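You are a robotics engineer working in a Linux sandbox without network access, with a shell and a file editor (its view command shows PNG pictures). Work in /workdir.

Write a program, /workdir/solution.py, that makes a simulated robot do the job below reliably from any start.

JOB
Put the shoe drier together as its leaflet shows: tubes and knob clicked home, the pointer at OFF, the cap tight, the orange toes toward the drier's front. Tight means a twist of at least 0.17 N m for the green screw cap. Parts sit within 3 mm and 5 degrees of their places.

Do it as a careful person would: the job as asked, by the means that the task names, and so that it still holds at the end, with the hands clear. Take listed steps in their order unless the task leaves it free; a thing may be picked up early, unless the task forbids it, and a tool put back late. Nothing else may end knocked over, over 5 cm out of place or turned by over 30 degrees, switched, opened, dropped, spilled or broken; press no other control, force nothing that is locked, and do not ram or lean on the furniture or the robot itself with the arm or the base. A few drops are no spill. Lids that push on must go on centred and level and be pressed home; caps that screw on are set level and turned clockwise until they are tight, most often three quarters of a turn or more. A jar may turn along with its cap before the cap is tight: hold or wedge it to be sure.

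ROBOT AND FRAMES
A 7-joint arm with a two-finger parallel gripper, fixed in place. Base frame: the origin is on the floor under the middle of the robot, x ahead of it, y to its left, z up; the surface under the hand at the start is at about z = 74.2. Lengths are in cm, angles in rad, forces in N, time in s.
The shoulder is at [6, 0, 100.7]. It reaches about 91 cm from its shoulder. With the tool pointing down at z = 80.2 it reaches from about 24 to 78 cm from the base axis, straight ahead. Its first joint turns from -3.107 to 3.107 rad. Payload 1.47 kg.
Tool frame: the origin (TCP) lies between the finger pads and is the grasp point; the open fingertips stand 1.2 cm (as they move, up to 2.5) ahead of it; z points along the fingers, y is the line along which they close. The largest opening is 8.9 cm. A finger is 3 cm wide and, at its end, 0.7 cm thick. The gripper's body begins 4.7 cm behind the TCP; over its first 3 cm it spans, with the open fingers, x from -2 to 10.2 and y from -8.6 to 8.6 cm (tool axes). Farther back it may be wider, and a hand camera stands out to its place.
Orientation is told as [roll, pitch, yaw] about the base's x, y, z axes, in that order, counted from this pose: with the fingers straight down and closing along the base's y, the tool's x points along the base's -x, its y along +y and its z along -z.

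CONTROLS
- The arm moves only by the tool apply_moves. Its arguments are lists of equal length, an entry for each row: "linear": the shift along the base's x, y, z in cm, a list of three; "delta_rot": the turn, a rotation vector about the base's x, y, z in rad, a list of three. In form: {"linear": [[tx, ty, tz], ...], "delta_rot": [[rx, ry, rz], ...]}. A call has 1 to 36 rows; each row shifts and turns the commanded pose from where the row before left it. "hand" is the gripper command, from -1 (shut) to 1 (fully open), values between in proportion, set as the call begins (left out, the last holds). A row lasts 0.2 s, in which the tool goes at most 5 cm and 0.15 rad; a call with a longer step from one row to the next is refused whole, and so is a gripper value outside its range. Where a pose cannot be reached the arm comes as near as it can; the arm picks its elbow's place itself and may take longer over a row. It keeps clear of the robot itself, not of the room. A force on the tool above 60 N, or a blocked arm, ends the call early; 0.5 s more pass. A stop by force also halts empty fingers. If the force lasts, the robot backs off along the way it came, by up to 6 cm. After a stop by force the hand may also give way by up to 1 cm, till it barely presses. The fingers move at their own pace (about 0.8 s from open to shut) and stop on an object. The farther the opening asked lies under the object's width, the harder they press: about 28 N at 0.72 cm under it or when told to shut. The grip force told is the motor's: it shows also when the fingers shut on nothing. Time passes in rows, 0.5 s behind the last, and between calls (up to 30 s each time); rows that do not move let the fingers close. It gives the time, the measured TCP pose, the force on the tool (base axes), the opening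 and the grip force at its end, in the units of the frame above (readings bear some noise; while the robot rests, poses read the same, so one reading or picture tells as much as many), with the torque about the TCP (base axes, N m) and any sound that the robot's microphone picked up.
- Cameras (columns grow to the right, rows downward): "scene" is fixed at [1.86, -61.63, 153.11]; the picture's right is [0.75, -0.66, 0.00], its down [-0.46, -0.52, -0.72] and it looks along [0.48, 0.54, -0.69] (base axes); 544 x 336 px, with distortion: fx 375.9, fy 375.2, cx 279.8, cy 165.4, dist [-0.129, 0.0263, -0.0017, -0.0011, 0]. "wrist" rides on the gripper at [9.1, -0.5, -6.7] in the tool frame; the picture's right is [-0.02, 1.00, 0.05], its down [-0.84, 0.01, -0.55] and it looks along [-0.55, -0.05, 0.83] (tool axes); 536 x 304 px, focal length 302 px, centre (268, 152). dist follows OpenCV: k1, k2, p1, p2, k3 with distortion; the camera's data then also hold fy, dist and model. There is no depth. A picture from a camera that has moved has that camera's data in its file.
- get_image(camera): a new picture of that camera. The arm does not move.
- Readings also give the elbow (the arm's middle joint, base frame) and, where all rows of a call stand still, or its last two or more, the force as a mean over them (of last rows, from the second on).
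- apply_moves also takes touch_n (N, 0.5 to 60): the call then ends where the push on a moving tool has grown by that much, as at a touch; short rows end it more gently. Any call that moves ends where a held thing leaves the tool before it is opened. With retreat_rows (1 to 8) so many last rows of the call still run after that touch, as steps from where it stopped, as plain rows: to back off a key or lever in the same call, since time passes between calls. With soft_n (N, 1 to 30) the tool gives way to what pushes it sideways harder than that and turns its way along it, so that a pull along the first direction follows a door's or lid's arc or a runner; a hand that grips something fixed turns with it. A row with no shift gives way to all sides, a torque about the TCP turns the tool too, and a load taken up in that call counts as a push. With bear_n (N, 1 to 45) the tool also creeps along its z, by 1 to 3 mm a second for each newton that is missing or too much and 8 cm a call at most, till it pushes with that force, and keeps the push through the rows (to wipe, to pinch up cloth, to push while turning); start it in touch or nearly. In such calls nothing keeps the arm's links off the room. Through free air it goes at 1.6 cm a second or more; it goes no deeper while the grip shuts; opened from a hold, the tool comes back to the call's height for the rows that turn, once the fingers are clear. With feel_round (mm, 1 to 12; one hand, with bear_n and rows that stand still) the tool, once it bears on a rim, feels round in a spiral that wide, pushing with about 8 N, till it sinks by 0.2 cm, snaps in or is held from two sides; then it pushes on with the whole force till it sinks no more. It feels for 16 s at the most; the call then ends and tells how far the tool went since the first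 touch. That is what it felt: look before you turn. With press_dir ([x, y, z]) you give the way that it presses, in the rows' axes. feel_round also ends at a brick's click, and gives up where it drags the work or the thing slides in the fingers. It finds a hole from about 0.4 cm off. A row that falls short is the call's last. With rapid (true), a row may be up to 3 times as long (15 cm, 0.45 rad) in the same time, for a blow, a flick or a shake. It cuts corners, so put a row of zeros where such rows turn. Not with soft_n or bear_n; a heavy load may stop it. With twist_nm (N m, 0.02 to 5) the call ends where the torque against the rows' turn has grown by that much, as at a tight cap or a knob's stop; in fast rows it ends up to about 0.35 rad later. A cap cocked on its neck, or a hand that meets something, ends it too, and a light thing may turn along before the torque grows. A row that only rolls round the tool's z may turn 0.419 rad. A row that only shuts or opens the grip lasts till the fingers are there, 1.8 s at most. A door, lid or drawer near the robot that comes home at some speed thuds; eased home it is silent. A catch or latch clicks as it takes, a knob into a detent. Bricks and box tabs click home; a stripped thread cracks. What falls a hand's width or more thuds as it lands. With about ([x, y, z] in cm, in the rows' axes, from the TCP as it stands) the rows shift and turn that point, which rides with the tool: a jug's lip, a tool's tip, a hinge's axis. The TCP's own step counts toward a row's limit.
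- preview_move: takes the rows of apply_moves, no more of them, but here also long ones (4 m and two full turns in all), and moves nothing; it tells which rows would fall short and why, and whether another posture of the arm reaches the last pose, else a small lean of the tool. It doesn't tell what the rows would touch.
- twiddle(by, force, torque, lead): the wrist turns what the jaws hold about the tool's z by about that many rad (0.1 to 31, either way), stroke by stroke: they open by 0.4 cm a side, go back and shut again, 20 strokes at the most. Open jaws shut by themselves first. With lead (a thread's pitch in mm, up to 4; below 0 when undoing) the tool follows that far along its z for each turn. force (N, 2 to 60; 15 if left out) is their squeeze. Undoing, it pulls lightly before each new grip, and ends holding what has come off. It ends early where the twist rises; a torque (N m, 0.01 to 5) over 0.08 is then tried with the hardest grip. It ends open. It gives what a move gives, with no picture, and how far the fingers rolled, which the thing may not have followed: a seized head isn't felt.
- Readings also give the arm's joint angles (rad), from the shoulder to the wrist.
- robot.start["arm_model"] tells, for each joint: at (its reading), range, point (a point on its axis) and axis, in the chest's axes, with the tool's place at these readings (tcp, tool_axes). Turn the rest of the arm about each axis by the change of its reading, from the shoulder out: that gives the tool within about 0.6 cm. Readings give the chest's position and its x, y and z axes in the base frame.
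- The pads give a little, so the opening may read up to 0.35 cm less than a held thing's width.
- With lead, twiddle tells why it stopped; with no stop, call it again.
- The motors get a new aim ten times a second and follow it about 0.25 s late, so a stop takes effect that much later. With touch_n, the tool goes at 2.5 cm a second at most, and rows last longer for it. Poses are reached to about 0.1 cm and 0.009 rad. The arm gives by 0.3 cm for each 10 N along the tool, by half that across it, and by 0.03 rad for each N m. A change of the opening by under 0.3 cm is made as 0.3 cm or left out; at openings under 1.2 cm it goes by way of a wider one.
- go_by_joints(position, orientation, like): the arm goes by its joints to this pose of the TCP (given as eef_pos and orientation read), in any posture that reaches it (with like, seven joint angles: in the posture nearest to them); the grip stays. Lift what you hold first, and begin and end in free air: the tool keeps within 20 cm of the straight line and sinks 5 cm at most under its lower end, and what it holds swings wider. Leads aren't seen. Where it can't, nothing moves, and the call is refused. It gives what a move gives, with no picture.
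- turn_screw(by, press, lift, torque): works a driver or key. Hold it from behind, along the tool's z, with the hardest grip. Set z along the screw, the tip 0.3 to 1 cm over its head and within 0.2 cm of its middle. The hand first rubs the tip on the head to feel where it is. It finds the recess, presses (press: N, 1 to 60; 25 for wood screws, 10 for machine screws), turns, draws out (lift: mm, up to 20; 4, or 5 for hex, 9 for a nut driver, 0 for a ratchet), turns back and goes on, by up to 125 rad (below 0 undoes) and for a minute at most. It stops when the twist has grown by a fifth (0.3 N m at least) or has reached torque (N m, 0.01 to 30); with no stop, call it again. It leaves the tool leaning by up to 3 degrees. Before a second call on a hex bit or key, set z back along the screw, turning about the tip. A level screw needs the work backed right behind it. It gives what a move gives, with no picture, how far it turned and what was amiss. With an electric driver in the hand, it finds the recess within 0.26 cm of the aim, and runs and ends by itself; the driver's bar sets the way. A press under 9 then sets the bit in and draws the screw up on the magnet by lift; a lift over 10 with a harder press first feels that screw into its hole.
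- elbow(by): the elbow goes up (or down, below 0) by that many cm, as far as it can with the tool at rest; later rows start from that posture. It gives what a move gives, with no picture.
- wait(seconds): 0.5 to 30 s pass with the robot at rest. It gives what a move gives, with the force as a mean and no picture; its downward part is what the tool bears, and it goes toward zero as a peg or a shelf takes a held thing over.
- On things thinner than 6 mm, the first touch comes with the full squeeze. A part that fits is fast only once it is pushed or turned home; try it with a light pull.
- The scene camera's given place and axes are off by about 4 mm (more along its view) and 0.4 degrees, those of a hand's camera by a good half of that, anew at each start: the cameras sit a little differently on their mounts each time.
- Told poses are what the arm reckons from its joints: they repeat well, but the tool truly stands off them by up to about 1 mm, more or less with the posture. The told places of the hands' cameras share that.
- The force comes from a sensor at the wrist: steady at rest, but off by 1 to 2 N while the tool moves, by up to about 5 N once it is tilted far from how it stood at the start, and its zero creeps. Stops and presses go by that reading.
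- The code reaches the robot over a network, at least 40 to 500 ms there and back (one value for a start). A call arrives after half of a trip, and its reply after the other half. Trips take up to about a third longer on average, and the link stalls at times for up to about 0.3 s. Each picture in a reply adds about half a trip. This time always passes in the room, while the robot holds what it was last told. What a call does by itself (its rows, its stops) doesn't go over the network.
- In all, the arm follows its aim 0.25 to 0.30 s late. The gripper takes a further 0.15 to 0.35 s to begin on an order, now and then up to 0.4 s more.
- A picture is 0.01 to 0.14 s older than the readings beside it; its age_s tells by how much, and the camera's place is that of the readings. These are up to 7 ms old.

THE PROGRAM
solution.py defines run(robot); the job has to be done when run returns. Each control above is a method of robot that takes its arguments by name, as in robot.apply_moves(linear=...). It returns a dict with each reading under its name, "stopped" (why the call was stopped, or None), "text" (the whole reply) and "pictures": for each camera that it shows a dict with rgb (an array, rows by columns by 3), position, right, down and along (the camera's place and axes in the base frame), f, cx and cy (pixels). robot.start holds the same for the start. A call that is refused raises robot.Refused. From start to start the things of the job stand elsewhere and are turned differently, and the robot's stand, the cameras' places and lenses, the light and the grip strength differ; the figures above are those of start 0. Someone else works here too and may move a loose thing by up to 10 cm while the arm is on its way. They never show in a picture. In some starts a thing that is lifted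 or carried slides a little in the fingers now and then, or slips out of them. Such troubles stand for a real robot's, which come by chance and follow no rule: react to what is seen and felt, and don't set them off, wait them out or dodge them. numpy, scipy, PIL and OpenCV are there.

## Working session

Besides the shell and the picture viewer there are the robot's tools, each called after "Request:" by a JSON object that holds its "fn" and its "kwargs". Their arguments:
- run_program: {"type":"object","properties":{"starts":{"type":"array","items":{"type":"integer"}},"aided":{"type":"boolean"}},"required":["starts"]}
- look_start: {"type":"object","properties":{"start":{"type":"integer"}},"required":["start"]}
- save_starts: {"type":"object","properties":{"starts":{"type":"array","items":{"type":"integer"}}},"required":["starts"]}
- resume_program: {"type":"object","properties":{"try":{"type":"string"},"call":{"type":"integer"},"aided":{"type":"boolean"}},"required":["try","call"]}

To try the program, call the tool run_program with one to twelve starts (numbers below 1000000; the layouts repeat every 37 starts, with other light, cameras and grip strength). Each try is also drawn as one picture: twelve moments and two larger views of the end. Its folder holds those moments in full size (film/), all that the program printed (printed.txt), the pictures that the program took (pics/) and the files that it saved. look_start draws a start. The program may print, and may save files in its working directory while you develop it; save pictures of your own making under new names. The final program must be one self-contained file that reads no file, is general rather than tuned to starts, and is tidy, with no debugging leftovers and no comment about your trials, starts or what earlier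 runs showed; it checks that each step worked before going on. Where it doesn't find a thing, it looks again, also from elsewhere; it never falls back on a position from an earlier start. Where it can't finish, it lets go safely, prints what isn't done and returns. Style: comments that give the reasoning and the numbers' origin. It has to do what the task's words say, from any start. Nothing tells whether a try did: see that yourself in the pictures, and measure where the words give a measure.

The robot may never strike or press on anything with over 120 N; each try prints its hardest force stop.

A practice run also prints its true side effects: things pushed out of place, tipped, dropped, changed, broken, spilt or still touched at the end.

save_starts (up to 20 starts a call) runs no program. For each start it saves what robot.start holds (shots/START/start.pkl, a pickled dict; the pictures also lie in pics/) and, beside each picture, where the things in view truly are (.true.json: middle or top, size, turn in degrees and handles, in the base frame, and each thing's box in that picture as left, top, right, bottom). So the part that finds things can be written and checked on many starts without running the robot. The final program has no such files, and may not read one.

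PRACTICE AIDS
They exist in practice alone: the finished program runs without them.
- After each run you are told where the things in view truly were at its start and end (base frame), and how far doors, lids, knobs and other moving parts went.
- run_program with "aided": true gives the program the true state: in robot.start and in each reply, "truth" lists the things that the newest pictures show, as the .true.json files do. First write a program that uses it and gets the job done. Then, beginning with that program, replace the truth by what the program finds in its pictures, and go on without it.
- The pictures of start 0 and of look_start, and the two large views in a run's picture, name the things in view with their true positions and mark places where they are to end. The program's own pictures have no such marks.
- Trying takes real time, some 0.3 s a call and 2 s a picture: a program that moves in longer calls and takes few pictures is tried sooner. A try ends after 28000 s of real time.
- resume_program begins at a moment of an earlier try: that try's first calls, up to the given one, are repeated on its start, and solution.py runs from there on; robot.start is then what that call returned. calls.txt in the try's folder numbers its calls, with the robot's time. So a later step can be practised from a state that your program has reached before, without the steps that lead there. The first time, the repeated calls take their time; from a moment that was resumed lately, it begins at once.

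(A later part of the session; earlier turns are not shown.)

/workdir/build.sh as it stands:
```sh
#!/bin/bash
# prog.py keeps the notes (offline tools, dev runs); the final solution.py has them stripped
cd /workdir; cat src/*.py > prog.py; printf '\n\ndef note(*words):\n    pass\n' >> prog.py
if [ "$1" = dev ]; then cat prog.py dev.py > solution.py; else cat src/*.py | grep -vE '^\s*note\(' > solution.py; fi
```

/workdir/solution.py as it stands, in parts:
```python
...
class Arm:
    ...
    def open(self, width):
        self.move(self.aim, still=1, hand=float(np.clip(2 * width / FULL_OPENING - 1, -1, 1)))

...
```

View /workdir/runs/032_start177/film.png

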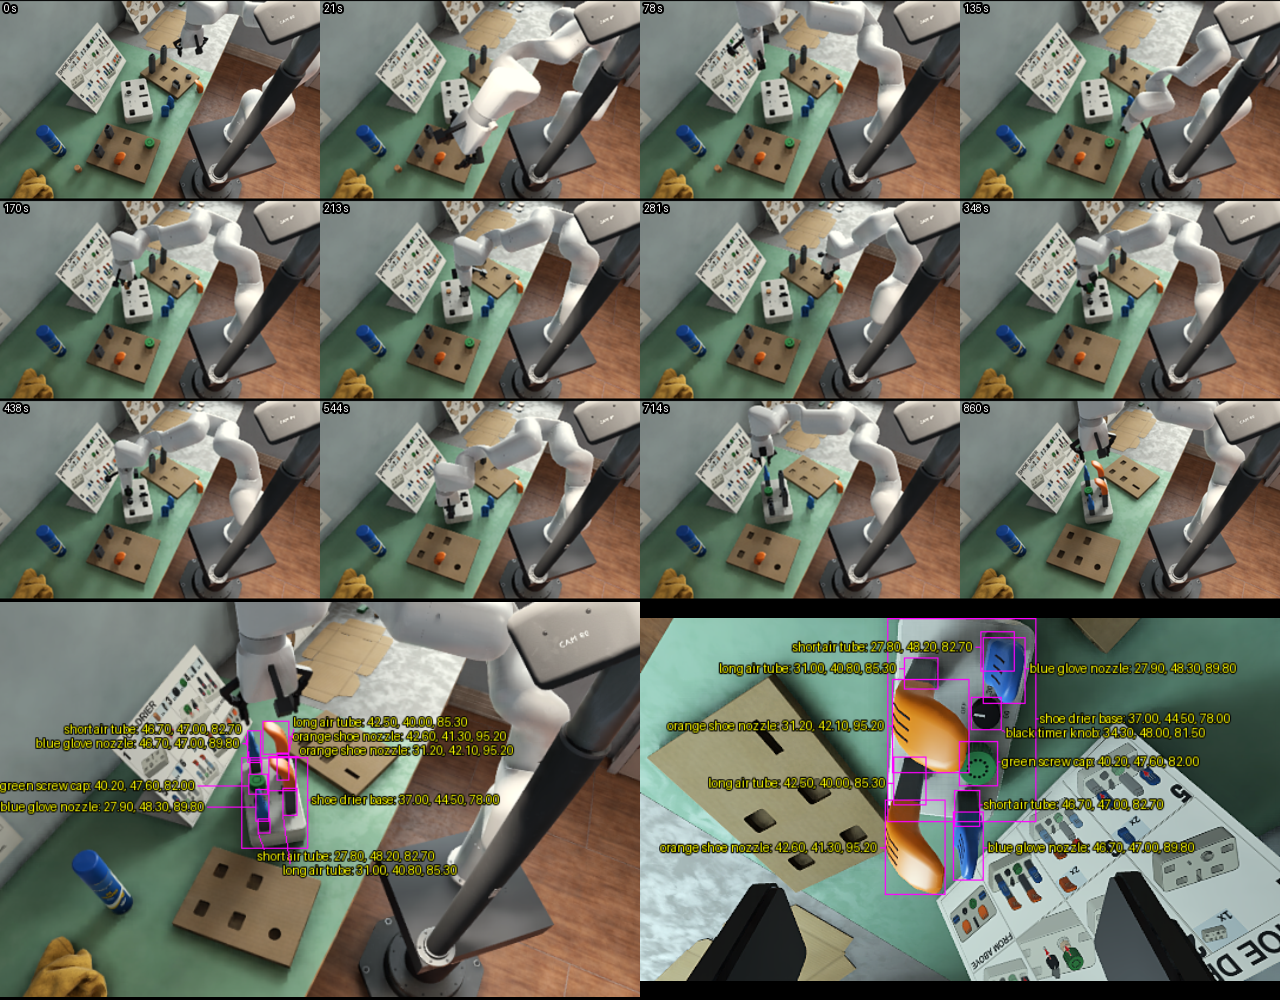

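```bash
cd /workdir && ./build.sh && python3 -m py_compile solution.py && wc -l solution.py && awk 'length>120' solution.py | wc -l; grep -nE "note\(|open\(|pickle|truth|\.save|imwrite|start ?[0-9]|trial|TODO|debug" solution.py; python3 -m pyflakes solution.py 2>&1 | head; sed -n 1,420p solution.py
```

```text
2276 solution.py
0
1136:    def open(self, width):
1140:        self.open(0.0)
1782:                arm.open(FULL_OPENING)
1819:            arm.open(grasp.opening)
1846:            arm.open(max(arm.opening, grasp.width) + RELEASE)
2019:        arm.open(width + RELEASE)
2038:            self.arm.open(4)
2077:            arm.open(self.grasp.opening)
2240:        arm.open(FULL_OPENING)
python3.13: No module named pyflakes
"""Puts the shoe drier together, in the order of its leaflet.

1. The hand camera surveys the table. Edge models of the kit are fitted to the pictures, which gives the
   base, the kit's scale and every loose part; whatever else stands about is mapped as an obstacle.
2. Each part is taken with a grasp that is free both where it stands and at its seat. Its place in the
   fingers is measured by a touch and a picture, and it is lowered into the seat under a light push.
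3. The filter is pressed down. Knob and tubes are pressed until the microphone hears them snap, the knob after
   it is turned to OFF. The cap is screwed down until the wrist feels it tight. The nozzles only sit on the tubes.
4. Every step is checked. After any trouble the hand is freed and the table surveyed anew; a part that
   has fallen over is stood up again before it is fitted.
"""

import itertools
import math
import re
from collections import namedtuple

import cv2
import numpy as np
from scipy import ndimage
from scipy.spatial import ConvexHull, cKDTree
from scipy.spatial.transform import Rotation
from scipy.stats import theilslopes

cv2.setNumThreads(1)  # processor time passes in the room, so idle worker threads only cost


class Trouble(Exception):
    """A step did not work; the text says what was seen or felt."""


# ---------------------------------------------------------------------------------------------
# Geometry (cm, rad)
# ---------------------------------------------------------------------------------------------

UP = np.array([0.0, 0.0, 1.0])
TOOL_DOWN = np.diag([-1.0, 1.0, -1.0])  # the tool's axes at roll = pitch = yaw = 0


def rot_z(angle):
    c, s = math.cos(angle), math.sin(angle)
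    return np.array([[c, -s, 0.0], [s, c, 0.0], [0.0, 0.0, 1.0]])


def rot_y(angle):
    c, s = math.cos(angle), math.sin(angle)
    return np.array([[c, 0.0, s], [0.0, 1.0, 0.0], [-s, 0.0, c]])


def rot(vector):
    return cv2.Rodrigues(np.asarray(vector, float))[0]


def rot_vector(matrix):
    return Rotation.from_matrix(matrix).as_rotvec()


def norm(v):
    return np.linalg.norm(v, axis=-1)


def unit(v):
    return v / np.maximum(norm(v), 1e-9)[..., None]


class Pose:
    """A rigid frame: the columns of R are its axes, t is its origin."""

    def __init__(self, R, t):
        self.R, self.t = np.asarray(R, float), np.asarray(t, float)

    def __matmul__(self, other):
        return Pose(self.R @ other.R, self.R @ other.t + self.t)

    def __call__(self, points):
        return np.asarray(points) @ self.R.T + self.t

    def local(self, points):
        return (np.asarray(points) - self.t) @ self.R

    def inverse(self):
        return Pose(self.R.T, -self.t @ self.R)

    def shifted(self, by):
        return Pose(self.R, self.t + by)

    def raised(self, by):
        return self.shifted(by * UP)

    def backed(self, by):
        return self.shifted(-by * self.R[:, 2])

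    def turned(self, vector, pivot):
        turn = rot(vector)
        return Pose(turn @ self.R, turn @ (self.t - pivot) + pivot)

    @property
    def yaw(self):
        return math.atan2(self.R[1, 0], self.R[0, 0])

    @property
    def tilt(self):
        return math.acos(min(1.0, max(-1.0, self.R[2, 2])))


# ---------------------------------------------------------------------------------------------
# The kit. All sizes were measured in hand-camera pictures and hold for scale 1; the whole kit
# is a few percent larger or smaller together, and that one factor is measured on the base.
# ---------------------------------------------------------------------------------------------

# The base's frame lies in the middle of its top face; -y is the front (the printed side).
BASE_HALF, BASE_CORNER, BASE_HEIGHT = (12.02, 7.01), 1.63, 6.0
FRONT_SOCKETS = [(-9.2, -3.0), (9.2, -3.0)]
BACK_SOCKETS = [(-5.6, 4.0), (5.6, 4.0)]
SOCKET_HALF, SOCKET_CORNER = (1.70, 1.30), 0.45
SLOT, SLOT_HALF = (0.0, 4.0), (0.59, 2.29)
NECK, NECK_BORE, NECK_RADIUS, NECK_HEIGHT = (-2.9, -3.2), 1.3, 1.7, 0.8
SHAFT, SHAFT_HEIGHT = (2.9, -3.2), 1.1
INSERT_TOP, POCKET_FLOOR = 2.0, 0.8  # the packing inserts, over the table
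SPIGOT = 1.6                         # length of a tube's narrow upper end, which takes a nozzle


def tube_sections(length):
    step = length - SPIGOT
    return [(0, 1.6, 1.2, 0, 0.4), (0.2, 1.7, 1.3, 0, 0.5), (step, 1.7, 1.3, 0, 0.5),
            (step + 0.01, 1.38, 0.98, 0, 0.33), (length - 0.2, 1.38, 0.98, 0, 0.33), (length, 1.28, 0.88, 0, 0.23)]


def round_sections(*rings):
    return [(z, r, r, 0, r) for z, r in rings]


# Each part is a stack of rounded rectangles (height, half x, half y, shift in y, corner radius)
# over the middle of its foot. The orange toe points along -y, the knob's pointer along +y.
SECTIONS = {
    "cedar": round_sections((0, 1.29), (3.45, 1.29), (3.6, 1.17)),
    "filter": [(0, 0.59, 2.3, 0, 0.03), (4.4, 0.59, 2.3, 0, 0.03),
               (4.41, 0.58, 1.31, 0, 0.1), (6.07, 0.58, 1.31, 0, 0.1)],
    "knob": round_sections((0, 1.56), (1.77, 1.45)),
    "cap": round_sections((0, 2.14), (2.65, 2.14), (2.8, 2.0)),
    "short tube": tube_sections(9.0),
    "long tube": tube_sections(14.0),
    "blue nozzle": [(0, 1.85, 1.45, 0, 0.6), (1.9, 1.85, 1.46, 0, 0.6), (3.0, 1.96, 0.78, 0, 0.55),
                    (5.46, 2.11, 0.67, 0, 0.55), (7.0, 1.81, 0.58, 0, 0.5), (7.75, 1.1, 0.47, 0, 0.3)],
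    "orange nozzle": [(0, 1.85, 1.46, 0, 0.6), (1.93, 1.82, 1.48, 0, 0.55), (4.22, 2.01, 1.43, -0.34, 1.0),
                      (5.98, 2.24, 1.16, -1.25, 0.92), (7.4, 2.1, 0.91, -2.39, 0.72),
                      (8.27, 1.54, 0.54, -3.44, 0.53)],
}
COLOUR = {"cedar": "wood", "filter": "grey", "knob": "dark", "cap": "green", "short tube": "dark",
          "long tube": "dark", "blue nozzle": "blue", "orange nozzle": "orange"}
ROUND = ("cedar", "knob", "cap")
SNAPPING = ("knob", "short tube", "long tube")
UPRIGHT, LYING, PROPPED = range(3)

# The leaflet's steps, in its order. The heights are those of the part's foot over the base's top: where it
# stands if set down a little off its seat (the cap: on the cedar block), where it meets the seat's mouth,
# where it stops when merely set in, and where it is when it is home.
Step = namedtuple("Step", "name place rim mouth stop home")
STEPS = ([Step("cedar", NECK, NECK_HEIGHT, NECK_HEIGHT, -1.4, -1.4), Step("filter", SLOT, 0.0, 0.0, -4.0, -4.0),
          Step("knob", SHAFT, SHAFT_HEIGHT, SHAFT_HEIGHT, 0.2, 0.05), Step("cap", NECK, 2.2, NECK_HEIGHT, 0.48, 0.0)]
         + [Step("short tube", place, 0.0, 0.0, -2.25, -2.4) for place in FRONT_SOCKETS]
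         + [Step("long tube", place, 0.0, 0.0, -2.25, -2.4) for place in BACK_SOCKETS]
         + [Step("blue nozzle", place, 6.6, 6.6, 5.0, 5.0) for place in FRONT_SOCKETS]
         + [Step("orange nozzle", place, 11.6, 11.6, 10.0, 10.0) for place in BACK_SOCKETS])


def rounded_rectangle(half_x, half_y, radius, per_corner=4):
    """Its outline, counter-clockwise."""
    radius = min(radius, half_x - 1e-3, half_y - 1e-3)
    arc = np.linspace(0, math.pi / 2, per_corner)
    return np.concatenate([
        np.c_[sx * (half_x - radius) + radius * np.cos(arc + i * math.pi / 2),
              sy * (half_y - radius) + radius * np.sin(arc + i * math.pi / 2)]
        for i, (sx, sy) in enumerate([(1, 1), (-1, 1), (-1, -1), (1, -1)])])


def along_segments(starts, ends, lengths, spacing):
    """Evenly spread points on a set of segments, with each one's direction."""
    total = np.cumsum(lengths)
    at = np.arange(spacing / 2, total[-1], spacing)
    k = np.searchsorted(total, at)
    part = 1 - (total[k] - at) / lengths[k]
    return starts[k] + part[:, None] * (ends - starts)[k], unit(ends - starts)[k]


def rim(centre, z, half, radius, spacing=0.25):
    """Points and directions round a level rounded rectangle."""
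    corners = rounded_rectangle(*half, radius, 8) + centre
    corners = np.c_[corners, np.full(len(corners), z)]
    following = np.roll(corners, -1, 0)
    return along_segments(corners, following, norm(following - corners), spacing)


class Solid:
    """A closed triangle mesh through a stack of sections."""

    def __init__(self, sections, scale=1.0, per_corner=4, colour="pale"):
        self.sections, self.colour = np.array(sections, float) * scale, colour
        n = 4 * per_corner
        self.rings = np.array([np.c_[rounded_rectangle(hx, hy, r, per_corner) + [0, y], np.full(n, z)]
                               for z, hx, hy, y, r in self.sections])
        self.vertices = self.rings.reshape(-1, 3)
        self.height = self.sections[-1, 0]
        top = len(self.vertices) - n
        faces = []
        for low, i in itertools.product(range(0, top, n), range(n)):
            a, b = low + i, low + (i + 1) % n
            faces += [(a, b, b + n), (a, b + n, a + n)]
        for i in range(1, n - 1):
            faces += [(0, i + 1, i), (top, top + i, top + i + 1)]
        owner = {(f[i], f[(i + 1) % 3]): k for k, f in enumerate(faces) for i in range(3)}
        self.faces = np.array(faces)
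        self.edges = np.array([(a, b, k, owner[b, a]) for (a, b), k in owner.items()])
        self.skin = np.concatenate([rim((0, y), z, (hx, hy), r, 0.6)[0] for z, hx, hy, y, r in self.slices(0.6)])
        self.middle = self.skin.mean(0)
        self.box = np.array([[self.vertices.min(0), self.vertices.max(0)]])

    def slices(self, spacing):
        levels = self.sections[:, 0]
        z = np.linspace(levels[0], levels[-1], 2 + int((levels[-1] - levels[0]) / spacing))
        return np.array([np.interp(z, levels, column) for column in self.sections.T]).T

    def paint(self, mask, pixels):
        """Fills the silhouette in, given the vertices' pixels: each storey of the stack is convex."""
        rings = np.round(np.clip(pixels, -4000, 4000) * 16).astype(np.int32).reshape(len(self.rings), -1, 2)
        for low, high in zip(rings, rings[1:]):
            cv2.fillConvexPoly(mask, cv2.convexHull(np.r_[low, high]), 1, cv2.LINE_8, 4)

    def outline(self, view, pose, count):
        """About `count` points of the silhouette in a view, and their directions (own frame)."""
        px = view.project(pose(self.vertices))
        a, b = (px[self.faces[:, i]] - px[self.faces[:, 0]] for i in (1, 2))
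        facing = a[:, 0] * b[:, 1] < a[:, 1] * b[:, 0]
        first, second = self.edges[facing[self.edges[:, 2]] & ~facing[self.edges[:, 3]], :2].T
        lengths = norm(px[second] - px[first]) + 1e-9
        points, directions = along_segments(self.vertices[first], self.vertices[second], lengths,
                                            lengths.sum() / count)
        # Folds that lie inside the silhouette are dropped: just outside them is still the part.
        low, zoom = px.min(0), 190 / np.ptp(px, axis=0).max()
        mask = np.zeros((200, 200), np.uint8)
        self.paint(mask, (px - low) * zoom + 5)
        at, outward = view.project_edges(pose, points, directions)
        column, row = np.round((at - low) * zoom + 5 + 2 * outward).astype(int).clip(0, 199).T
        outer = mask[row, column] == 0
        return points[outer], directions[outer]


class Kind(Solid):
    """One kind of part, at this start's scale, less the lowest `hidden` cm."""

    def __init__(self, name, scale, hidden=0.0):
        sections = np.array(SECTIONS[name])
        cut = [np.interp(hidden, sections[:, 0], column) for column in sections.T]
        super().__init__([cut, *sections[sections[:, 0] > hidden]], scale, 8 if name in ROUND else 4, COLOUR[name])
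        self.name, self.round = name, name in ROUND
        self.two_way = name not in ("knob", "orange nozzle")  # also right when turned by half a turn
        self.twins = np.radians(range(0, 360, 30 if self.round else 180 if self.two_way else 360))  # same shape

    def resting(self, turn):
        """The pose in which, turned like this, it touches z = 0 with its middle over the origin."""
        return Pose(turn, -np.r_[(turn @ self.middle)[:2], (self.vertices @ turn[2]).min()])

    def attitudes(self, state):
        """Its resting poses, but for their yaw, if it is UPRIGHT, LYING on any other face, or PROPPED up."""
        if state == UPRIGHT:
            return [self.resting(np.eye(3))]
        if state == LYING:
            planes = ConvexHull(self.vertices - self.middle).equations
            downs = [plane[:3] for plane in sorted(planes, key=lambda p: -p[3])
                     if (planes[:, :3] @ (-plane[3] * plane[:3]) + planes[:, 3]).max() < 1e-3]
        else:
            downs = [-(rot_z(side) @ rot_y(tilt))[:, 2] for side in np.radians(range(0, 360, 90))
                     for tilt in np.radians([30, 60, 120, 150])]
        known, poses = [-UP], []
        for down in downs:
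            down = np.array([norm(down[:2]), 0, down[2]]) if self.round else down
            if all(rot_z(turn) @ down @ other < 0.9 for other in known for turn in self.twins):
                axis = np.cross(down, -UP)
                known.append(down)
                poses.append(self.resting(rot(unit(axis + [1e-6, 0, 0]) * math.atan2(norm(axis), -down[2]))))
        return poses


def base_rims():
    """The base's sharp edges: points, directions, and +1 where it is brighter outside the rim."""
    rims = [(rim(c, 0, SOCKET_HALF, SOCKET_CORNER), 1) for c in FRONT_SOCKETS + BACK_SOCKETS]
    rims += [(rim(SLOT, 0, SLOT_HALF, 0.02), 1), (rim(NECK, NECK_HEIGHT, (NECK_BORE,) * 2, NECK_BORE), 1),
             (rim(NECK, NECK_HEIGHT, (NECK_RADIUS,) * 2, NECK_RADIUS), -1)]
    return (np.concatenate([r[0] for r, _ in rims]), np.concatenate([r[1] for r, _ in rims]),
            np.concatenate([np.full(len(r[0]), sign) for r, sign in rims]))


BASE_RIMS = base_rims()
# The body stands on low feet, and its edges are rounded: (height, by how much it is narrower there).
BASE_SECTIONS = [(z, BASE_HALF[0] - less, BASE_HALF[1] - less, 0, BASE_CORNER - less)
                 for z, less in [(-5.6, 0.12), (-5.5, 0), (-0.37, 0), (-0.11, 0.11), (0, 0.36)]]
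# The leaflet is an A3 board that leans back by 0.5 rad, over the middle of its lower edge.
LEAFLET = Solid([(0, 21.1, 0.15, 0.15, 0.05), (26.2, 21.1, 0.15, 14.45, 0.05)])


# ---------------------------------------------------------------------------------------------
# The arm and the hand, for planning. Link lengths are those of robot.start["arm_model"] with
# all joints turned back to zero.
# ---------------------------------------------------------------------------------------------

SHOULDER = np.array([6.0, 0.0, 100.7])
UPPER_ARM, FOREARM = np.array([5.25, 0.0, 29.3]), np.array([-7.75, 0.0, 34.25])
WRIST_TO_TCP = np.array([-7.6, 0.0, 24.68])
FLANGE = np.diag([-1.0, -1.0, 1.0])
LONGEST_REACH = 64.2  # shoulder to wrist; fully stretched it is 64.9
# 0.1 rad inside the joints' ranges. The wrist is kept from flipping over (joint 5) and from straightening out
# (joint 6): it is singular there, and small moves would spin it.
JOINT_LOW = np.array([-2.95, -1.9, -2.95, 0.1, -2.1, 0.3, -2.95])
JOINT_HIGH = np.array([2.95, 1.9, 2.95, 2.95, 2.1, 2.6, 2.95])
POLE = np.array([-10.0, 19.0])  # it stands on the robot's own stand
POLE_BERTH, COLUMN_BERTH = 15.5, 19.0  # between axes; nearer to the pole or its own column, the robot will not go
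SWINGS = (0.0, 0.3, -0.3, 0.6, -0.6)  # swinging the elbow aside closes the gap in the last joint's range
FULL_OPENING = 8.9


def azimuth(point):
    return math.atan2(point[1] - SHOULDER[1], point[0] - SHOULDER[0])


def radius(point):
    return math.hypot(point[0] - SHOULDER[0], point[1] - SHOULDER[1])


def stretch(points):
    """How far places lie outside the ring in which the hand can work at any slant."""
    return np.maximum(0, np.abs(norm(points[..., :2] - SHOULDER[:2]) - 47) - 12)


def hand_yaw(tool):
    return math.atan2(-tool.R[0, 1], tool.R[1, 1])


def polar(distance, angle, z):
    return np.array([SHOULDER[0] + distance * math.cos(angle), distance * math.sin(angle), z])


def forward(joints):
    """The tool's pose, and the places of the elbow and the wrist."""
    upper = rot_z(joints[0]) @ rot_y(joints[1]) @ rot_z(joints[2])
    fore = upper @ rot_y(joints[3])
    hand = fore @ rot_z(joints[4]) @ rot_y(joints[5])
    elbow = SHOULDER + upper @ UPPER_ARM
    wrist = elbow + fore @ FOREARM
    return Pose(hand @ rot_z(joints[6]) @ FLANGE, wrist + hand @ WRIST_TO_TCP), elbow, wrist


def body_gap(tool, elbow, wrist):
    """How far the elbow, the wrist and the hand stay outside the berths round the robot's own body."""
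    heel = tool.t - WRIST_TO_TCP[2] * tool.R[:, 2]
    to_pole = min(math.hypot(*(point[:2] - POLE)) for point in (elbow, wrist, heel, tool.t))
    return min(to_pole - POLE_BERTH, radius(heel) - COLUMN_BERTH, radius(tool.t) - COLUMN_BERTH)


def posture(tool, swing=0.0):
    """Joint angles for a tool pose with the elbow `swing` rad off its highest place, or None."""
    l1, l2 = math.hypot(*UPPER_ARM), math.hypot(*FOREARM)
    straight = math.atan2(UPPER_ARM[0], UPPER_ARM[2]) - math.atan2(FOREARM[0], FOREARM[2])
    z = tool.R[:, 2]
    on_axis = tool.t - WRIST_TO_TCP[2] * z - SHOULDER
    fore_axis = np.array([on_axis[0], on_axis[1], 0.0])
    # The wrist lies beside the tool's axis, on the side that the forearm comes from: iterate.
    for _ in range(6):
        side = fore_axis - (fore_axis @ z) * z
        wrist = on_axis + WRIST_TO_TCP[0] * side / max(math.hypot(*side), 1e-9)
        reach = math.hypot(*wrist)
        j4 = straight + math.acos(min(1.0, max(-1.0, (reach ** 2 - l1 ** 2 - l2 ** 2) / (2 * l1 * l2))))
        folded = UPPER_ARM + rot_y(j4) @ FOREARM
        j1 = math.atan2(wrist[1], wrist[0])
        j2, j3 = math.acos(wrist[2] / reach) - math.atan2(folded[0], folded[2]), 0.0
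        upper = rot_z(j1) @ rot_y(j2)
        if swing:
            upper = rot(wrist / reach * swing) @ upper
        fore = upper @ rot_y(j4)
        fore_axis = fore[:, 2]
    if reach > LONGEST_REACH or body_gap(tool, SHOULDER + upper @ UPPER_ARM, SHOULDER + wrist) < 0:
        return None
    if swing:
        s = -1.0 if upper[2, 0] > 0 else 1.0
        j1, j2 = math.atan2(s * upper[1, 2], s * upper[0, 2]), s * math.acos(upper[2, 2])
        j3 = math.atan2(s * upper[2, 1], -s * upper[2, 0])
    rest = fore.T @ tool.R @ FLANGE
    joints = np.array([j1, j2, j3, j4, math.atan2(rest[1, 2], rest[0, 2]), math.acos(min(1.0, rest[2, 2])),
                       math.atan2(rest[2, 1], -rest[2, 0])])
    return joints if (joints >= JOINT_LOW).all() and (joints <= JOINT_HIGH).all() else None


def any_posture(tool):
    return next((joints for joints in (posture(tool, swing) for swing in SWINGS) if joints is not None), None)


def within_reach(tool):
    """The pose, moved toward the middle of the arm's range as far as needed, and its joints; or None."""
    inward = rot_z(azimuth(tool.t))[:, 0] * (-1 if radius(tool.t) > 42 else 1)
    for shift in range(0, 32, 2):
        joints = any_posture(tool.shifted(shift * inward))
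        if joints is not None:
            return tool.shifted(shift * inward), joints
    return None


def tip_ahead(opening):
    """The fingertips swing on 5.5 cm links: 1.2 cm ahead of the TCP when open, up to 2.5 cm."""
    return math.sqrt(5.5 ** 2 - (3.55 - (FULL_OPENING - opening) / 2) ** 2) - 3.0


def finger_boxes(opening):
    """Low and high corners (tool frame) of boxes round each finger, which thickens toward its links."""
    tip, y = tip_ahead(opening), opening / 2
    one = np.array([[(-1.5, y, tip - 1.5), (1.5, y + 0.85, tip)],
                    [(-1.6, y, tip - 3.8), (1.6, y + 1.4, tip - 1.5)],
                    [(-1.6, y + 0.2, tip - 5.0), (1.6, y + 2.6, tip - 3.8)],
                    [(-1.6, y + 0.3, -7.7), (1.6, y + 4.15, tip - 5.0)]])
    return np.r_[one, np.sort(one * [1, -1, 1], axis=1)]
```

```bash
cd /workdir && sed -n 1740,2276p solution.py
```

```text
class Hand:
    """Fetches parts and fits them."""

    def __init__(self, arm, bench):
        self.arm, self.bench = arm, bench
        self.held = None   # a Part, in the tool's frame
        self.grasp = None  # the Grasp, as long as the fingers are round a part
        self.bias = 0.0    # by how much higher the fingertips feel the drier than the camera sees it

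    def in_hand(self):
        return Part(self.held.kind, self.arm.tool @ self.held.pose)

    def travel(self, goal, joints=None):
        arm = self.arm
        joints = any_posture(goal) if joints is None else joints
        if joints is None:
            raise Trouble("the place is out of reach")
        arm.tare()
        for stop in self.bench.obstacles().route((arm.aim, arm.joints), (goal, joints), arm.opening, self.held):
            arm.swing(*stop)
            if norm(arm.force) > BUMP:
                raise Trouble("the hand met something on its way")

    def look_at_base(self):
        """A picture by which the base's pose is brought up to date: it is light, and shifts as it is worked on."""
        view = self.arm.look()
        if not self.bench.refit_base([view], [self.in_hand()] if self.held else []):
            raise Trouble("the base is no longer where it was seen")
        return view

    # ----- Taking and leaving -----

    def inspect(self, part):
        """Looks for a loose part anew, from close by: from afar the two ends of a fallen one look much alike."""
        arm, bench, middle = self.arm, self.bench, part.pose(part.kind.middle)
        obstacles, views = bench.obstacles(), []
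        for poses in zip(*(round_about(middle, middle[2] + height) for height in (14, 19, 24, 30))):
            stops = [(pose, joints) for pose, joints in filter(None, map(within_reach, poses))
                     if arm.would_see(pose, middle) and obstacles.clearance(joints, FULL_OPENING) >= ROOMY]
            if stops:
                self.travel(*stops[0])
                arm.open(FULL_OPENING)
                views.append(arm.look())
        bench.unsure.discard(part)
        if len(views) < 2:  # it cannot be seen any better than it was
            return
        bench.loose.remove(part)
        scores = bench.search(part.kind.name, 1, views, True, [part], Grid(middle - 8, middle + 8, FINE.cell))
        if max(scores, default=0) < (POSSIBLE + LIKELY) / 2:
            bench.mistaken.append(part)
            raise Trouble("from close by, it is not where it seemed to be")
        bench.unsure.discard(bench.loose[-1])

    def drag(self, part, tool, joints, shift):
        """Draws a part along its floor with the shut fingers; slowly, as it may wedge under them."""
        arm, bench = self.arm, self.bench
        arm.shut()
        self.travel(tool.raised(HOVER), joints)
        arm.glide(arm.trimmed(arm.aim), still=2)
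        arm.tare()
        if arm.touch(arm.aim.raised(bench.floor_under(part) + 0.3 - lowest(arm.tool, 0.0)), 3, step=0.15):
            arm.lean(6)
        arm.move(arm.aim.shifted(shift), step=0.2, touch_n=10)
        arm.glide(arm.aim.shifted(-0.5 * unit(shift)).backed(3), step=0.5)
        bench.loose.remove(part)
        bench.loose.append(Part(part.kind, part.pose.shifted(shift)))
        bench.unsure.add(bench.loose[-1])

    def pick(self, plan, insist):
        """With `insist`, a place just confirmed from above is trusted even if the close look is unclear."""
        arm, bench, kind, grasp = self.arm, self.bench, plan.part.kind, plan.grasp
        ready = (plan.part.pose @ grasp.hold).backed(grasp.back + 1)
        # It may have been moved a little: a slanted hand goes below its top only after seeing it in its place.
        dip = plan.part.pose(kind.vertices)[:, 2].max() + 1 - lowest(ready, grasp.opening)
        above = within_reach(ready.raised(dip)) if dip > 0 else None
        wary = above and arm.would_see(above[0], plan.part.pose(kind.middle))
        for stop in [above] * bool(wary) + [(ready, plan.pick_joints)]:
            self.travel(*stop)
            arm.open(grasp.opening)
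            pose = bench.refit_loose(plan.part, arm.look())
            if pose is None and not insist:
                raise Trouble("it is no longer where it was seen")
        tool = (pose or plan.part.pose) @ grasp.hold
        arm.glide(arm.trimmed(tool.backed(grasp.back)))
        self.grasp = grasp
        if arm.touch(arm.aim.backed(-grasp.back), 6, step=0.4):
            if norm(arm.tool.t - tool.t) > 0.5:  # on the last few mm, it is the floor
                raise Trouble("the fingers met something on their way to it")
            arm.glide(arm.aim.raised(0.1))
        self.grip()
        # The pads centre the part and square it up; only along them does the hand's small error remain.
        self.held = Part(kind, grasp.hold.inverse().shifted(arm.tool.local(tool.t) * [1, 0, 1]))
        bench.loose.remove(plan.part)
        arm.glide(arm.aim.raised(grasp.lift), step=1.0)

    def grip(self):
        self.arm.shut()
        if abs(self.arm.opening - self.grasp.width) > 1.1:  # on curved flanks the pads may bear elsewhere
            raise Trouble("the fingers did not close on it as planned")

    def let_go(self):
        """Opens the fingers a little and draws them off what they are round."""
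        arm, grasp = self.arm, self.grasp
        self.held = self.grasp = None
        if arm.opening < grasp.opening - 0.3:
            arm.open(max(arm.opening, grasp.width) + RELEASE)
        arm.glide(arm.aim.backed(grasp.back), step=1.0)

    def put_down(self, goal):
        """Sets the held part down on the mat."""
        arm, part = self.arm, Part(self.held.kind, goal)
        self.travel(goal.raised(2) @ self.held.pose.inverse())
        if not arm.touch(arm.aim.raised(-3), 3, step=0.2):
            raise Trouble("the mat was not felt under it")
        self.bench.loose.append(part)
        self.bench.unsure.add(part)  # it may rock or roll as it is let go
        self.let_go()

    def set_aside(self):
        """Draws the held part out of wherever it is, and puts it on a free place."""
        arm, bench, hold = self.arm, self.bench, self.held.pose.inverse()
        arm.move(arm.aim.raised(5), step=1.0)
        if not bench.refit_base([arm.look()], [self.in_hand()]):  # it may now stand on what was a free place
            views = views_from(arm, round_about(bench.base.t, OVER_DRIER))
            for view in views:
                view.clear = view.without([(self.held.kind, view.tool @ self.held.pose)])
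            find_drier(bench, views)
        obstacles, options = bench.obstacles(), []
        for state in (UPRIGHT, LYING):
            for cost, goal, drop in resting_goals(bench, self.in_hand(), state)(self.grasp):
                tool = goal @ hold
                way = obstacles.corridor([tool.raised(drop), tool, tool.backed(self.grasp.back)], arm.opening + RELEASE)
                if way:
                    options.append((cost + way[0], goal))
            if options:
                return self.put_down(min(options, key=lambda option: option[0])[1])
        raise Trouble("there is no free place to put it")

    def leave_here(self):
        """The last resort: the held part is lowered onto whatever is under it, so that it does not fall."""
        arm = self.arm
        arm.move(arm.aim.raised(self.bench.table - arm.aim.t[2]), step=0.4, touch_n=3)
        self.let_go()

    # ----- Setting a part into its seat. `mouth` is its pose there, in the base's frame. -----

    def over(self, mouth, height, offset=(0.0, 0.0)):
        """The tool's pose that holds the part this high over the mouth, shifted along the hand's x and y."""
        tool = (self.bench.base @ mouth).raised(height) @ self.held.pose.inverse()
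        return tool.shifted(offset[0] * np.cross(UP, tool.R[:, 1]) + offset[1] * tool.R[:, 1])

    def depth(self, mouth):
        return (self.bench.base @ mouth).t[2] - self.in_hand().pose.t[2]

    def gauge(self, ledge, aside):
        """Measures how the part sits in the fingers, since it may have slid or swivelled on the way.

        The slanting camera cannot tell a slide along the fingers from a shift across them, so the part is
        first lowered onto its seat's rim, which gives its height. It is set `aside` toward one finger,
        where the touch cannot swivel it.
        """
        arm, kind = self.arm, self.held.kind
        if arm.touch(arm.trimmed(self.over(ledge, 0.6, aside)), 3, step=0.15):
            arm.glide(arm.aim.raised(0.5))
        view = self.look_at_base()
        arm.glide(arm.trimmed(self.over(ledge, -self.depth(ledge), aside)))
        if not arm.touch(arm.aim.raised(-1.8), 2.5, step=0.1):
            raise Trouble("the rim of its seat was not felt")
        felt = view.tool @ arm.tool.inverse() @ self.in_hand().pose.raised(self.depth(ledge))
        arm.glide(arm.aim.raised(0.7))
        # The pads square up every part but the orange nozzle, whose flanks are rounded.
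        skew = 0.012 if kind.name == "orange nozzle" else 0.003
        # A wide search finds a swivelled part but may be misled by shadows: it counts only if it is plainly better.
        # The round parts are so squat that their outline does not tell a swivel.
        fits = [fit_pose(felt, [view], part_matcher(kind, count=400), reaches,
                         (0.1, 0.06, 0.01, 0.003, skew if kind.round else swivel, skew), view.tool.backed(-1))
                for reaches, swivel in (((2, 2, 1.5), 0.02), ((14, 10, 7, 5, 3, 2, 1.5), 0.08))]
        fit = fits[1] if fits[1].support > fits[0].support + 0.08 else fits[0]
        pose = with_pointer(kind, fit.pose if fit.support > 0.6 else felt, [view])
        self.held = Part(kind, view.tool.inverse() @ pose)

    def sink(self, mouth, depth):
        """Lowers the part for as long as it gets on, and tells whether that is this deep."""
        arm, reached, pushes = self.arm, 0.0, list(PUSHES)
        enough = max(depth - 0.2, 0.6 * depth)
        while True:
            arm.touch(arm.aim.raised(self.depth(mouth) - depth - 0.5), 5, step=0.15)
            gain, reached = self.depth(mouth) - reached, self.depth(mouth)
            if reached > enough:
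                return True
            if gain < CHAMFER < reached and len(pushes) > 1:  # it is in the hole, and merely tight
                pushes.pop(0)
            elif gain < 0.07:
                return False
            for _ in range(pushes[0] // 3):  # the chamfer or the hole guides it; each step adds some 3 N
                if self.depth(mouth) < enough:
                    arm.lean(pushes[0], pliant=True)

    def insert(self, step, goal):
        arm, bench = self.arm, self.bench
        mouth, ledge = (Pose(bench.base.R.T @ goal.R, bench.seat(step, z).t) for z in (step.mouth, step.rim))
        # A dark foot is held toward the camera, so that it shows against the white top and not against its hole.
        # The cap has 0.45 cm of play round the cedar block.
        aside = (0.9 if step.rim == 0 else 0.0, 1.0 if step.name == "cap" else 0.6)
        high = self.over(ledge, 3.0, aside)
        self.travel(high if any_posture(high) is not None else self.over(ledge, HOVER, aside))
        for offsets in TRIES:
            self.look_at_base()
            self.gauge(ledge, aside)
            if norm(rot_vector(self.over(ledge, 0).R @ arm.tool.R.T)) > 0.5:  # from afar, the pointer was misjudged
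                self.travel(self.over(ledge, 3.0))
            arm.glide(arm.trimmed(self.over(ledge, 0.5)), still=2)
            arm.tare()
            self.look_at_base()
            for again, offset in enumerate(offsets):
                start = arm.trimmed(self.over(mouth, 0.35, offset))  # trimmed by where the last try landed
                if again:
                    arm.glide(arm.aim.raised(max(0.4, start.t[2] + 0.2 - arm.aim.t[2])), step=0.5)
                if not arm.touch(start, 4, step=0.2) and self.sink(mouth, (step.mouth - step.stop) * bench.scale):
                    return
            arm.glide(arm.aim.raised(self.depth(ledge) + HOVER), step=0.5)
            arm.glide(arm.trimmed(self.over(ledge, HOVER, aside)))
        raise Trouble("it does not go into its seat")

    # ----- Making it fast -----

    def snapped(self):
        """A catch snaps as it takes, and pops if it comes off again."""
        return [sound for sound in self.arm.sounds if sound in ("snap", "pop")][-1:] == ["snap"]

    def poise(self, step):
        """Brings the shut fingers over the step's part. Gives the tool's pose in which they touch it if it is home."""
        arm, bench = self.arm, self.bench
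        top = bench.base(bench.seat(step, step.home).t) + bench.kinds[step.name].height * UP
        tool, joints = pressing_pose(top, bench.obstacles(but=step), arm.aim, spins=step.name == "knob")
        self.travel(tool.raised(HOVER), joints)
        arm.shut()
        arm.tare()
        return tool

    def touch_top(self, tool):
        """How far the part under the poised fingers stands proud of its home; -inf if none is felt."""
        arm = self.arm
        felt = arm.touch(arm.trimmed(tool.raised(-0.6)), 3, step=0.15)
        proud = arm.tool.t[2] - tool.t[2] if felt else -math.inf
        arm.glide(arm.aim.raised(3))
        return proud

    def feels_seated(self, step, height):
        """Whether the step's part is there, and no higher than this."""
        return -0.3 < self.touch_top(self.poise(step)) - self.bias < (height - step.home) * self.bench.scale + 0.27

    def press(self, step):
        """Pushes on the part's top, harder and harder, until it snaps in. The filter has no catch, but may stick.

        The first 15 N or so come in one go: under a light push, the loose knob can rattle round on its shaft.
        """
        arm, tool, catch = self.arm, self.poise(step), step.name in SNAPPING
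        hardest = HARDEST_PRESS if catch else PUSHES[-1]
        contact = arm.trimmed(tool.raised((step.stop - step.home) * self.bench.scale))
        arm.glide(pushed(contact, -0.5))
        arm.touch(pushed(contact, 1.3), 30, step=0.5)
        for _ in range(20):
            if self.snapped() or not 3 < arm.force[2] < hardest - 2:
                break
            arm.lean(hardest)
        arm.glide(pushed(contact, -0.5), step=0.5, still=2)
        proud = self.touch_top(tool)
        if catch and not self.snapped() or abs(proud) > 0.6:
            raise Trouble("it did not go home")
        self.bias = np.clip(proud, -0.25, 0.25)

    def straddle(self, step, tips):
        """Brings the upright, open fingers round the step's round part, their tips this high over its foot."""
        arm, (kind, pose) = self.arm, self.bench.fitted_part(step)
        width = 2 * kind.sections[0, 1]
        tool = Pose(rot_z(hand_yaw(arm.aim)) @ TOOL_DOWN, pose.t).raised(tips + tip_ahead(width))
        self.grasp = Grasp(0, None, 0, width, width + RELEASE, kind.height - tips + 1.5, 0)
        arm.open(width + RELEASE)
        arm.glide(arm.trimmed(tool.raised(arm.tool.t[2] - tool.t[2])))
        if arm.touch(arm.trimmed(tool), 6, step=0.4):
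            raise Trouble("the fingers met something on their way to it")

    def room_to_turn(self, step, sign):
        """How far the upright hand can turn about the step's part, clockwise (sign -1) or the other way."""
        arm, obstacles = self.arm, self.bench.obstacles(but=step)

        def free(turn):
            joints = arm.joints - sign * turn * np.eye(7)[6]  # the last joint turns against the hand's yaw
            inward = abs(joints[6]) < max(1.7, abs(arm.joints[6]))
            return inward and obstacles.clearance(joints, self.grasp.opening) > 0.1

        return max(itertools.takewhile(free, np.arange(0.1, 4.7, 0.1)), default=0.0)

    def pointer_error(self, step):
        """By how much the knob's pointer is turned from OFF, as seen from just over the knob."""
        if self.arm.opening < 3:  # nearly shut fingers hide the knob
            self.arm.open(4)
        view = self.look_at_base()
        error = pointer_turn(*self.bench.fitted_part(step), [view])
        if error is None:
            raise Trouble("its pointer is not to be seen")
        return error

    def point_knob(self, step):
        """Turns the knob to OFF. That has to be done while it sits loose: once clicked home, it no longer turns."""
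        arm = self.arm
        for tolerance in np.radians([1.5, 2, 2.5, 3.5]):
            error = self.pointer_error(step)
            if abs(error) < tolerance:
                return
            self.straddle(step, 0.5)
            if abs(arm.joints[6] + error) > JOINT_HIGH[6]:  # the last joint would come to its end: begin farther back
                arm.glide(arm.aim.turned(error * UP, arm.aim.t))
            self.grip()
            arm.glide(arm.aim.turned(-error * UP, arm.aim.t), turn=0.05)
            self.let_go()
        raise Trouble("its pointer does not stay at OFF")

    def screw(self, step):
        """Screws the cap down stroke by stroke, and tightens it."""
        arm = self.arm
        self.straddle(step, 0.75)
        clockwise = self.room_to_turn(step, -1)
        stroke = min(clockwise + self.room_to_turn(step, 1), 3.0)
        if stroke < 0.5:
            raise Trouble("there is no room to turn it")
        start = arm.aim.turned(max(0.0, stroke - clockwise) * UP, arm.aim.t)
        for _ in range(math.ceil(20 / stroke)):  # the thread is less than two turns long
            arm.glide(start, still=2)
            arm.tare()
            self.grip()
            arm.lean(7)
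            end = arm.aim.turned(-stroke * UP, arm.aim.t).raised(-THREAD_LEAD * stroke)
            if arm.move(end, turn=0.1, twist_nm=0.1) and self.tighten():
                break
            arm.open(self.grasp.opening)
        else:
            raise Trouble("it does not get tight")
        self.let_go()
        if not self.feels_seated(step, step.home):
            raise Trouble("it is tight but not down")

    def tighten(self):
        """Turns on in small steps, as a stopped stroke springs back. Pushing down keeps the base from turning along."""
        arm, twists = self.arm, []
        for _ in range(3):
            arm.lean(14)
        while len(twists) < 40 and max(twists, default=0) < TIGHT:
            arm.glide(arm.aim.turned(-0.015 * UP, arm.tool.t), still=2)
            twists.append(arm.twist)
        return twists[-1] >= TIGHT or np.mean(twists[-4:]) > 0.21  # pads that slip short of TIGHT have done enough


# ---------------------------------------------------------------------------------------------
# The job
# ---------------------------------------------------------------------------------------------

PATIENCE = 8   # so many troubles with one step, and the job is given up
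AWKWARD = 8.0  # a plan that costs more has a weak grip or little room: two easy moves may be better
DETOUR = 3.0   # the cost of such a second move; it grows with each grasp, so that detours come to an end


class Job:
    def __init__(self, robot):
        self.arm = Arm(robot)
        self.bench = self.hand = None
        self.todo, self.flaws = list(STEPS), []
        self.upset = set()  # kinds of which one may have fallen
        # A fit to a picture that shows too little can fail numerically; that too is a reason to look again.
        self.mishaps = (Trouble, robot.Refused, ValueError, IndexError, cv2.error)
        self.failed = []    # tool poses of this step's grasps that came to nothing

    def take_stock(self, views):
        """Finds the loose parts and the clutter; looks from more places if a part is missing."""
        bench, steps = self.bench, [step for step in self.todo if step not in self.bench.fitted]
        if not bench.find_parts(views, steps, self.upset):
            views = views + survey(self.arm, azimuth(bench.base.t), WIDER_RINGS)
            bench.find_parts(views, steps, self.upset)
        bench.map_clutter(views)

    def check_nozzles(self):
        """Looks at the drier from all sides. Only the nozzles are not held fast, so only they can have come off."""
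        bench = self.bench
        views = views_from(self.arm, round_about(bench.base.t, OVER_DRIER))
        find_drier(bench, views)
        for step in [step for step in bench.fitted if "nozzle" in step.name]:
            if not bench.looks_seated(step, views):
                self.forget(step)
        return views

    def forget(self, step):
        """The step's part is not in its seat after all."""
        del self.bench.fitted[step]
        self.todo = [other for other in STEPS if other in self.todo or other is step]
        self.upset.add(step.name)

    def recover(self, turn):
        """After a trouble nothing is taken for granted: everything is looked for anew, `turn` rad farther round."""
        arm, bench = self.arm, self.bench
        self.free_hand()
        views = survey(arm, azimuth(bench.base.t) + turn, RINGS)
        find_drier(bench, views)
        views += self.check_nozzles()
        for step in self.todo[:1]:  # its part may sit in the seat, if only by having dropped into it
            bench.fitted[step] = step.stop
            if not (bench.looks_seated(step, views[-4:])
                    and ("nozzle" in step.name or self.hand.feels_seated(step, step.stop))):
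                self.forget(step)
        self.take_stock(views)

    def plan(self, part, goals):
        bench = self.bench

        def penalty(grasp):
            tool = part.pose @ grasp.hold
            return 1.5 * sum(norm(tool.t - bad.t) < 1 and norm(rot_vector(tool.R @ bad.R.T)) < 0.3
                             for bad in self.failed)

        options = [grasp._replace(cost=grasp.cost + penalty(grasp))
                   for grasp in grasps(part, bench.scale, bench.floor_under(part))]
        return choose(sorted(options, key=lambda g: g.cost), bench.obstacles(but=part), part, goals, self.arm.joints)

    def take(self, plan, insist):
        self.failed.append(plan.part.pose @ plan.grasp.hold)
        self.hand.pick(plan, insist)

    def rearrange(self, parts, insist):
        """Stands one of these parts up on a free place; failing that, lays or drags it where it is easier to take."""
        plans = []
        for state in (UPRIGHT, LYING):
            if all(plan.cost > AWKWARD for plan in plans):
                plans += filter(None, (self.plan(part, resting_goals(self.bench, part, state)) for part in parts))
        if plans:
            plan = min(plans, key=lambda p: p.cost + DETOUR * max(1, len(self.failed)) * (p.goal.tilt > 0.3))
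            self.take(plan, insist)
            return self.hand.put_down(plan.goal)
        for part in parts:
            plan = drag_plan(self.bench, part)
            if plan:
                return self.hand.drag(part, *plan)
        raise Trouble("there is no way to take it")

    def fetch(self, step, insist):
        """Takes a part for the step so that it can be fitted, and gives its pose in the seat.

        One that has fallen over, stands far out or is hemmed in is rearranged first.
        """
        bench = self.bench
        for _ in range(10):
            parts = sorted((part for part in bench.loose if part.kind.name == step.name), key=lambda p: p.pose.tilt)
            if not parts:
                raise Trouble("it is not to be seen")
            unsure, goals = [part for part in parts if part in bench.unsure], fitting_goals(self.arm, bench, step)
            plans = [self.plan(part, goals) for part in parts if part.pose.tilt < 0.3 and part not in unsure]
            if any(plans):
                plan = min(filter(None, plans), key=lambda p: p.cost)
                self.take(plan, insist)
                return plan.goal
            if unsure:
                self.hand.inspect(unsure[0])
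            else:
                self.rearrange(parts, insist)
        raise Trouble("there is no grasp that reaches its seat")

    def install(self, step, insist):
        bench, hand = self.bench, self.hand
        if step not in bench.fitted:
            goal = self.fetch(step, insist)
            self.arm.sounds.clear()
            hand.insert(step, goal)
            bench.fitted[step] = step.stop
            hand.let_go()
            if not bench.looks_seated(step, [hand.look_at_base()]):
                raise Trouble("it is not seen in its seat")
        if step.name == "knob" and not hand.snapped():
            hand.point_knob(step)
        if step.name in (*SNAPPING, "filter"):
            hand.press(step)
        if step.name == "knob" and abs(hand.pointer_error(step)) > np.radians(5):
            self.flaws.append("the pointer at OFF")  # the light base would come up with the knob: it has to stay
        if step.name == "cap":
            hand.screw(step)
        bench.fitted[step] = step.home

    def free_hand(self):
        """Leaves the hand empty and open, high over the table."""
        arm, hand = self.arm, self.hand
        try:
            if hand.held:
                arm.shut()
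                if arm.opening > 0.5:
                    hand.set_aside()
        except self.mishaps:
            if hand.held and arm.opening > 0.5:
                hand.leave_here()
        if hand.grasp:
            hand.let_go()
        rise(arm)
        arm.open(FULL_OPENING)

    def work(self):
        self.bench, views = find_base(self.arm)
        self.hand = Hand(self.arm, self.bench)
        self.take_stock(views)
        troubles = 0
        for _ in range(4 * PATIENCE):
            try:
                if troubles:
                    self.recover(0.12 * (troubles % 3 - 1))
                while self.todo:
                    self.install(self.todo[0], insist=troubles > 1)
                    self.todo.pop(0)
                    troubles, self.failed = 0, []
                self.free_hand()
                self.check_nozzles()
                if not self.todo:
                    return
                raise Trouble("it has come off again")
            except self.mishaps as trouble:
                print(f"{self.todo[0].name if self.todo else 'last look'}: {trouble}")
                troubles += 1
                self.upset.update(step.name for step in self.todo[:1])
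                if troubles == PATIENCE:
                    break
        self.free_hand()


def run(robot):
    job = Job(robot)
    try:
        job.work()
    except job.mishaps as trouble:
        print(trouble)
    left = job.flaws + [step.name for step in job.todo]
    print("Not done: " + ", ".join(left) if left else "The shoe drier is put together.")
```

```bash
cd /workdir && cat > unused.py <<'EOF'
import ast, re, collections
src = open('solution.py').read()
tree = ast.parse(src)
loads = collections.Counter()
for n in ast.walk(tree):
    if isinstance(n, ast.Name) and isinstance(n.ctx, ast.Load): loads[n.id] += 1
    if isinstance(n, ast.Attribute) and isinstance(n.ctx, ast.Load): loads[n.attr] += 1
for n in ast.walk(tree):
    if isinstance(n, (ast.FunctionDef, ast.ClassDef)) and not loads[n.name] and not n.name.startswith('__'):
        print('unused def', n.name, n.lineno)
    if isinstance(n, ast.Attribute) and isinstance(n.ctx, ast.Store) and not loads[n.attr]:
        print('unused attr', n.attr, n.lineno)
for n in tree.body:
    if isinstance(n, ast.Assign):
        for t in ast.walk(n):
            if isinstance(t, ast.Name) and isinstance(t.ctx, ast.Store) and not loads[t.id]:
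                print('unused global', t.id, t.lineno)
    if isinstance(n, (ast.Import, ast.ImportFrom)):
        for a in n.names:
            if not loads[(a.asname or a.name).split('.')[0]]: print('unused import', a.name)
for f in ast.walk(tree):
    if isinstance(f, ast.FunctionDef):
        l = {n.id for n in ast.walk(f) if isinstance(n, ast.Name) and isinstance(n.ctx, ast.Load)}
        for n in ast.walk(f):
            if isinstance(n, ast.Name) and isinstance(n.ctx, ast.Store) and n.id not in l and n.id != '_':
                print('unused local', f.name, n.id, n.lineno)
        for a in f.args.args:
            if a.arg not in l and a.arg != 'self': print('unused arg', f.name, a.arg, f.lineno)
import builtins
stores = {n.id for n in ast.walk(tree) if isinstance(n, ast.Name) and isinstance(n.ctx, ast.Store)}
stores |= {n.name for n in ast.walk(tree) if isinstance(n, (ast.FunctionDef, ast.ClassDef))}
stores |= {n.arg for n in ast.walk(tree) if isinstance(n, ast.arg)}
stores |= {n.name for n in ast.walk(tree) if isinstance(n, ast.ExceptHandler)}
stores |= {(a.asname or a.name).split('.')[0] for n in ast.walk(tree) if isinstance(n,(ast.Import,ast.ImportFrom)) for a in n.names}
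for n in ast.walk(tree):
    if isinstance(n, ast.Name) and isinstance(n.ctx, ast.Load) and n.id not in stores and not hasattr(builtins, n.id):
        print('undefined', n.id, n.lineno)
EOF
python3 unused.py; grep -nE '^\s*note\(' src/*.py | cut -c1-220
```

```text
unused def run 2269
unused arg match _ 721
src/70_bench.py:69:            note("base", fit.support, fit.count, (fit.pose.t - self.base.t)[:2], fit.pose.yaw - self.base.yaw)
src/70_bench.py:83:        note("refit", kind.name, score, pose.t - known.t)
src/70_bench.py:112:            note("in seat", colour_match(shown, pose, views)[0])
src/70_bench.py:115:        note("in seat", fit.support, fit.pose.t - pose.t)
src/70_bench.py:163:        note("scores", np.array(scores))
src/70_bench.py:274:        note("SPARE", most) if most < -0.3 else None
src/88_hand.py:66:        note("inspect", scores, len(views), scores and (bench.loose[-1].pose.t, bench.loose[-1].pose.R[:, 2]), part.pose.t, part.pose.R[:, 2])
src/88_hand.py:116:        note("grip", self.arm.opening - self.grasp.width)
src/88_hand.py:188:        note("touch", -self.depth(ledge))
src/88_hand.py:199:        note("held", np.array([f.support for f in fits]), (fit.pose.t - felt.t)[:3] @ view.tool.R[:, :2], rot_vector(fit.pose.R @ felt.R.T) @ view.tool.R[:, 1])
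src/88_hand.py:209:            note("sink", self.depth(mouth) - depth, ((self.in_hand().pose.t - (self.bench.base @ mouth).t) * [1, 1, 0]) @ arm.tool.R[:, :2], pushes[0])
src/88_hand.py:268:        note("top", proud)
src/88_hand.py:290:        note("pressed", arm.force.round(), arm.sounds)
src/88_hand.py:325:        note("pointer", error and np.degrees(error))
src/88_hand.py:377:        note("twists", np.array(twists))
src/90_job.py:27:        note("stock", [(k.name, p.t.round(1).tolist(), round(p.tilt, 1)) for k, p in bench.loose])
src/90_job.py:72:        note("PLAN", plan.part.kind.name, plan.goal.t[2] > self.bench.table + 1.7 and plan.goal.tilt < 1, plan.cost, plan.grasp.cost, np.degrees(plan.grasp.lean))
src/90_job.py:89:                note("DRAG", plan[2], plan[0].R[:, 2])
src/90_job.py:171:                note("TROUBLE", trouble if isinstance(trouble, Trouble) else __import__("traceback").format_exc()[-600:])
```

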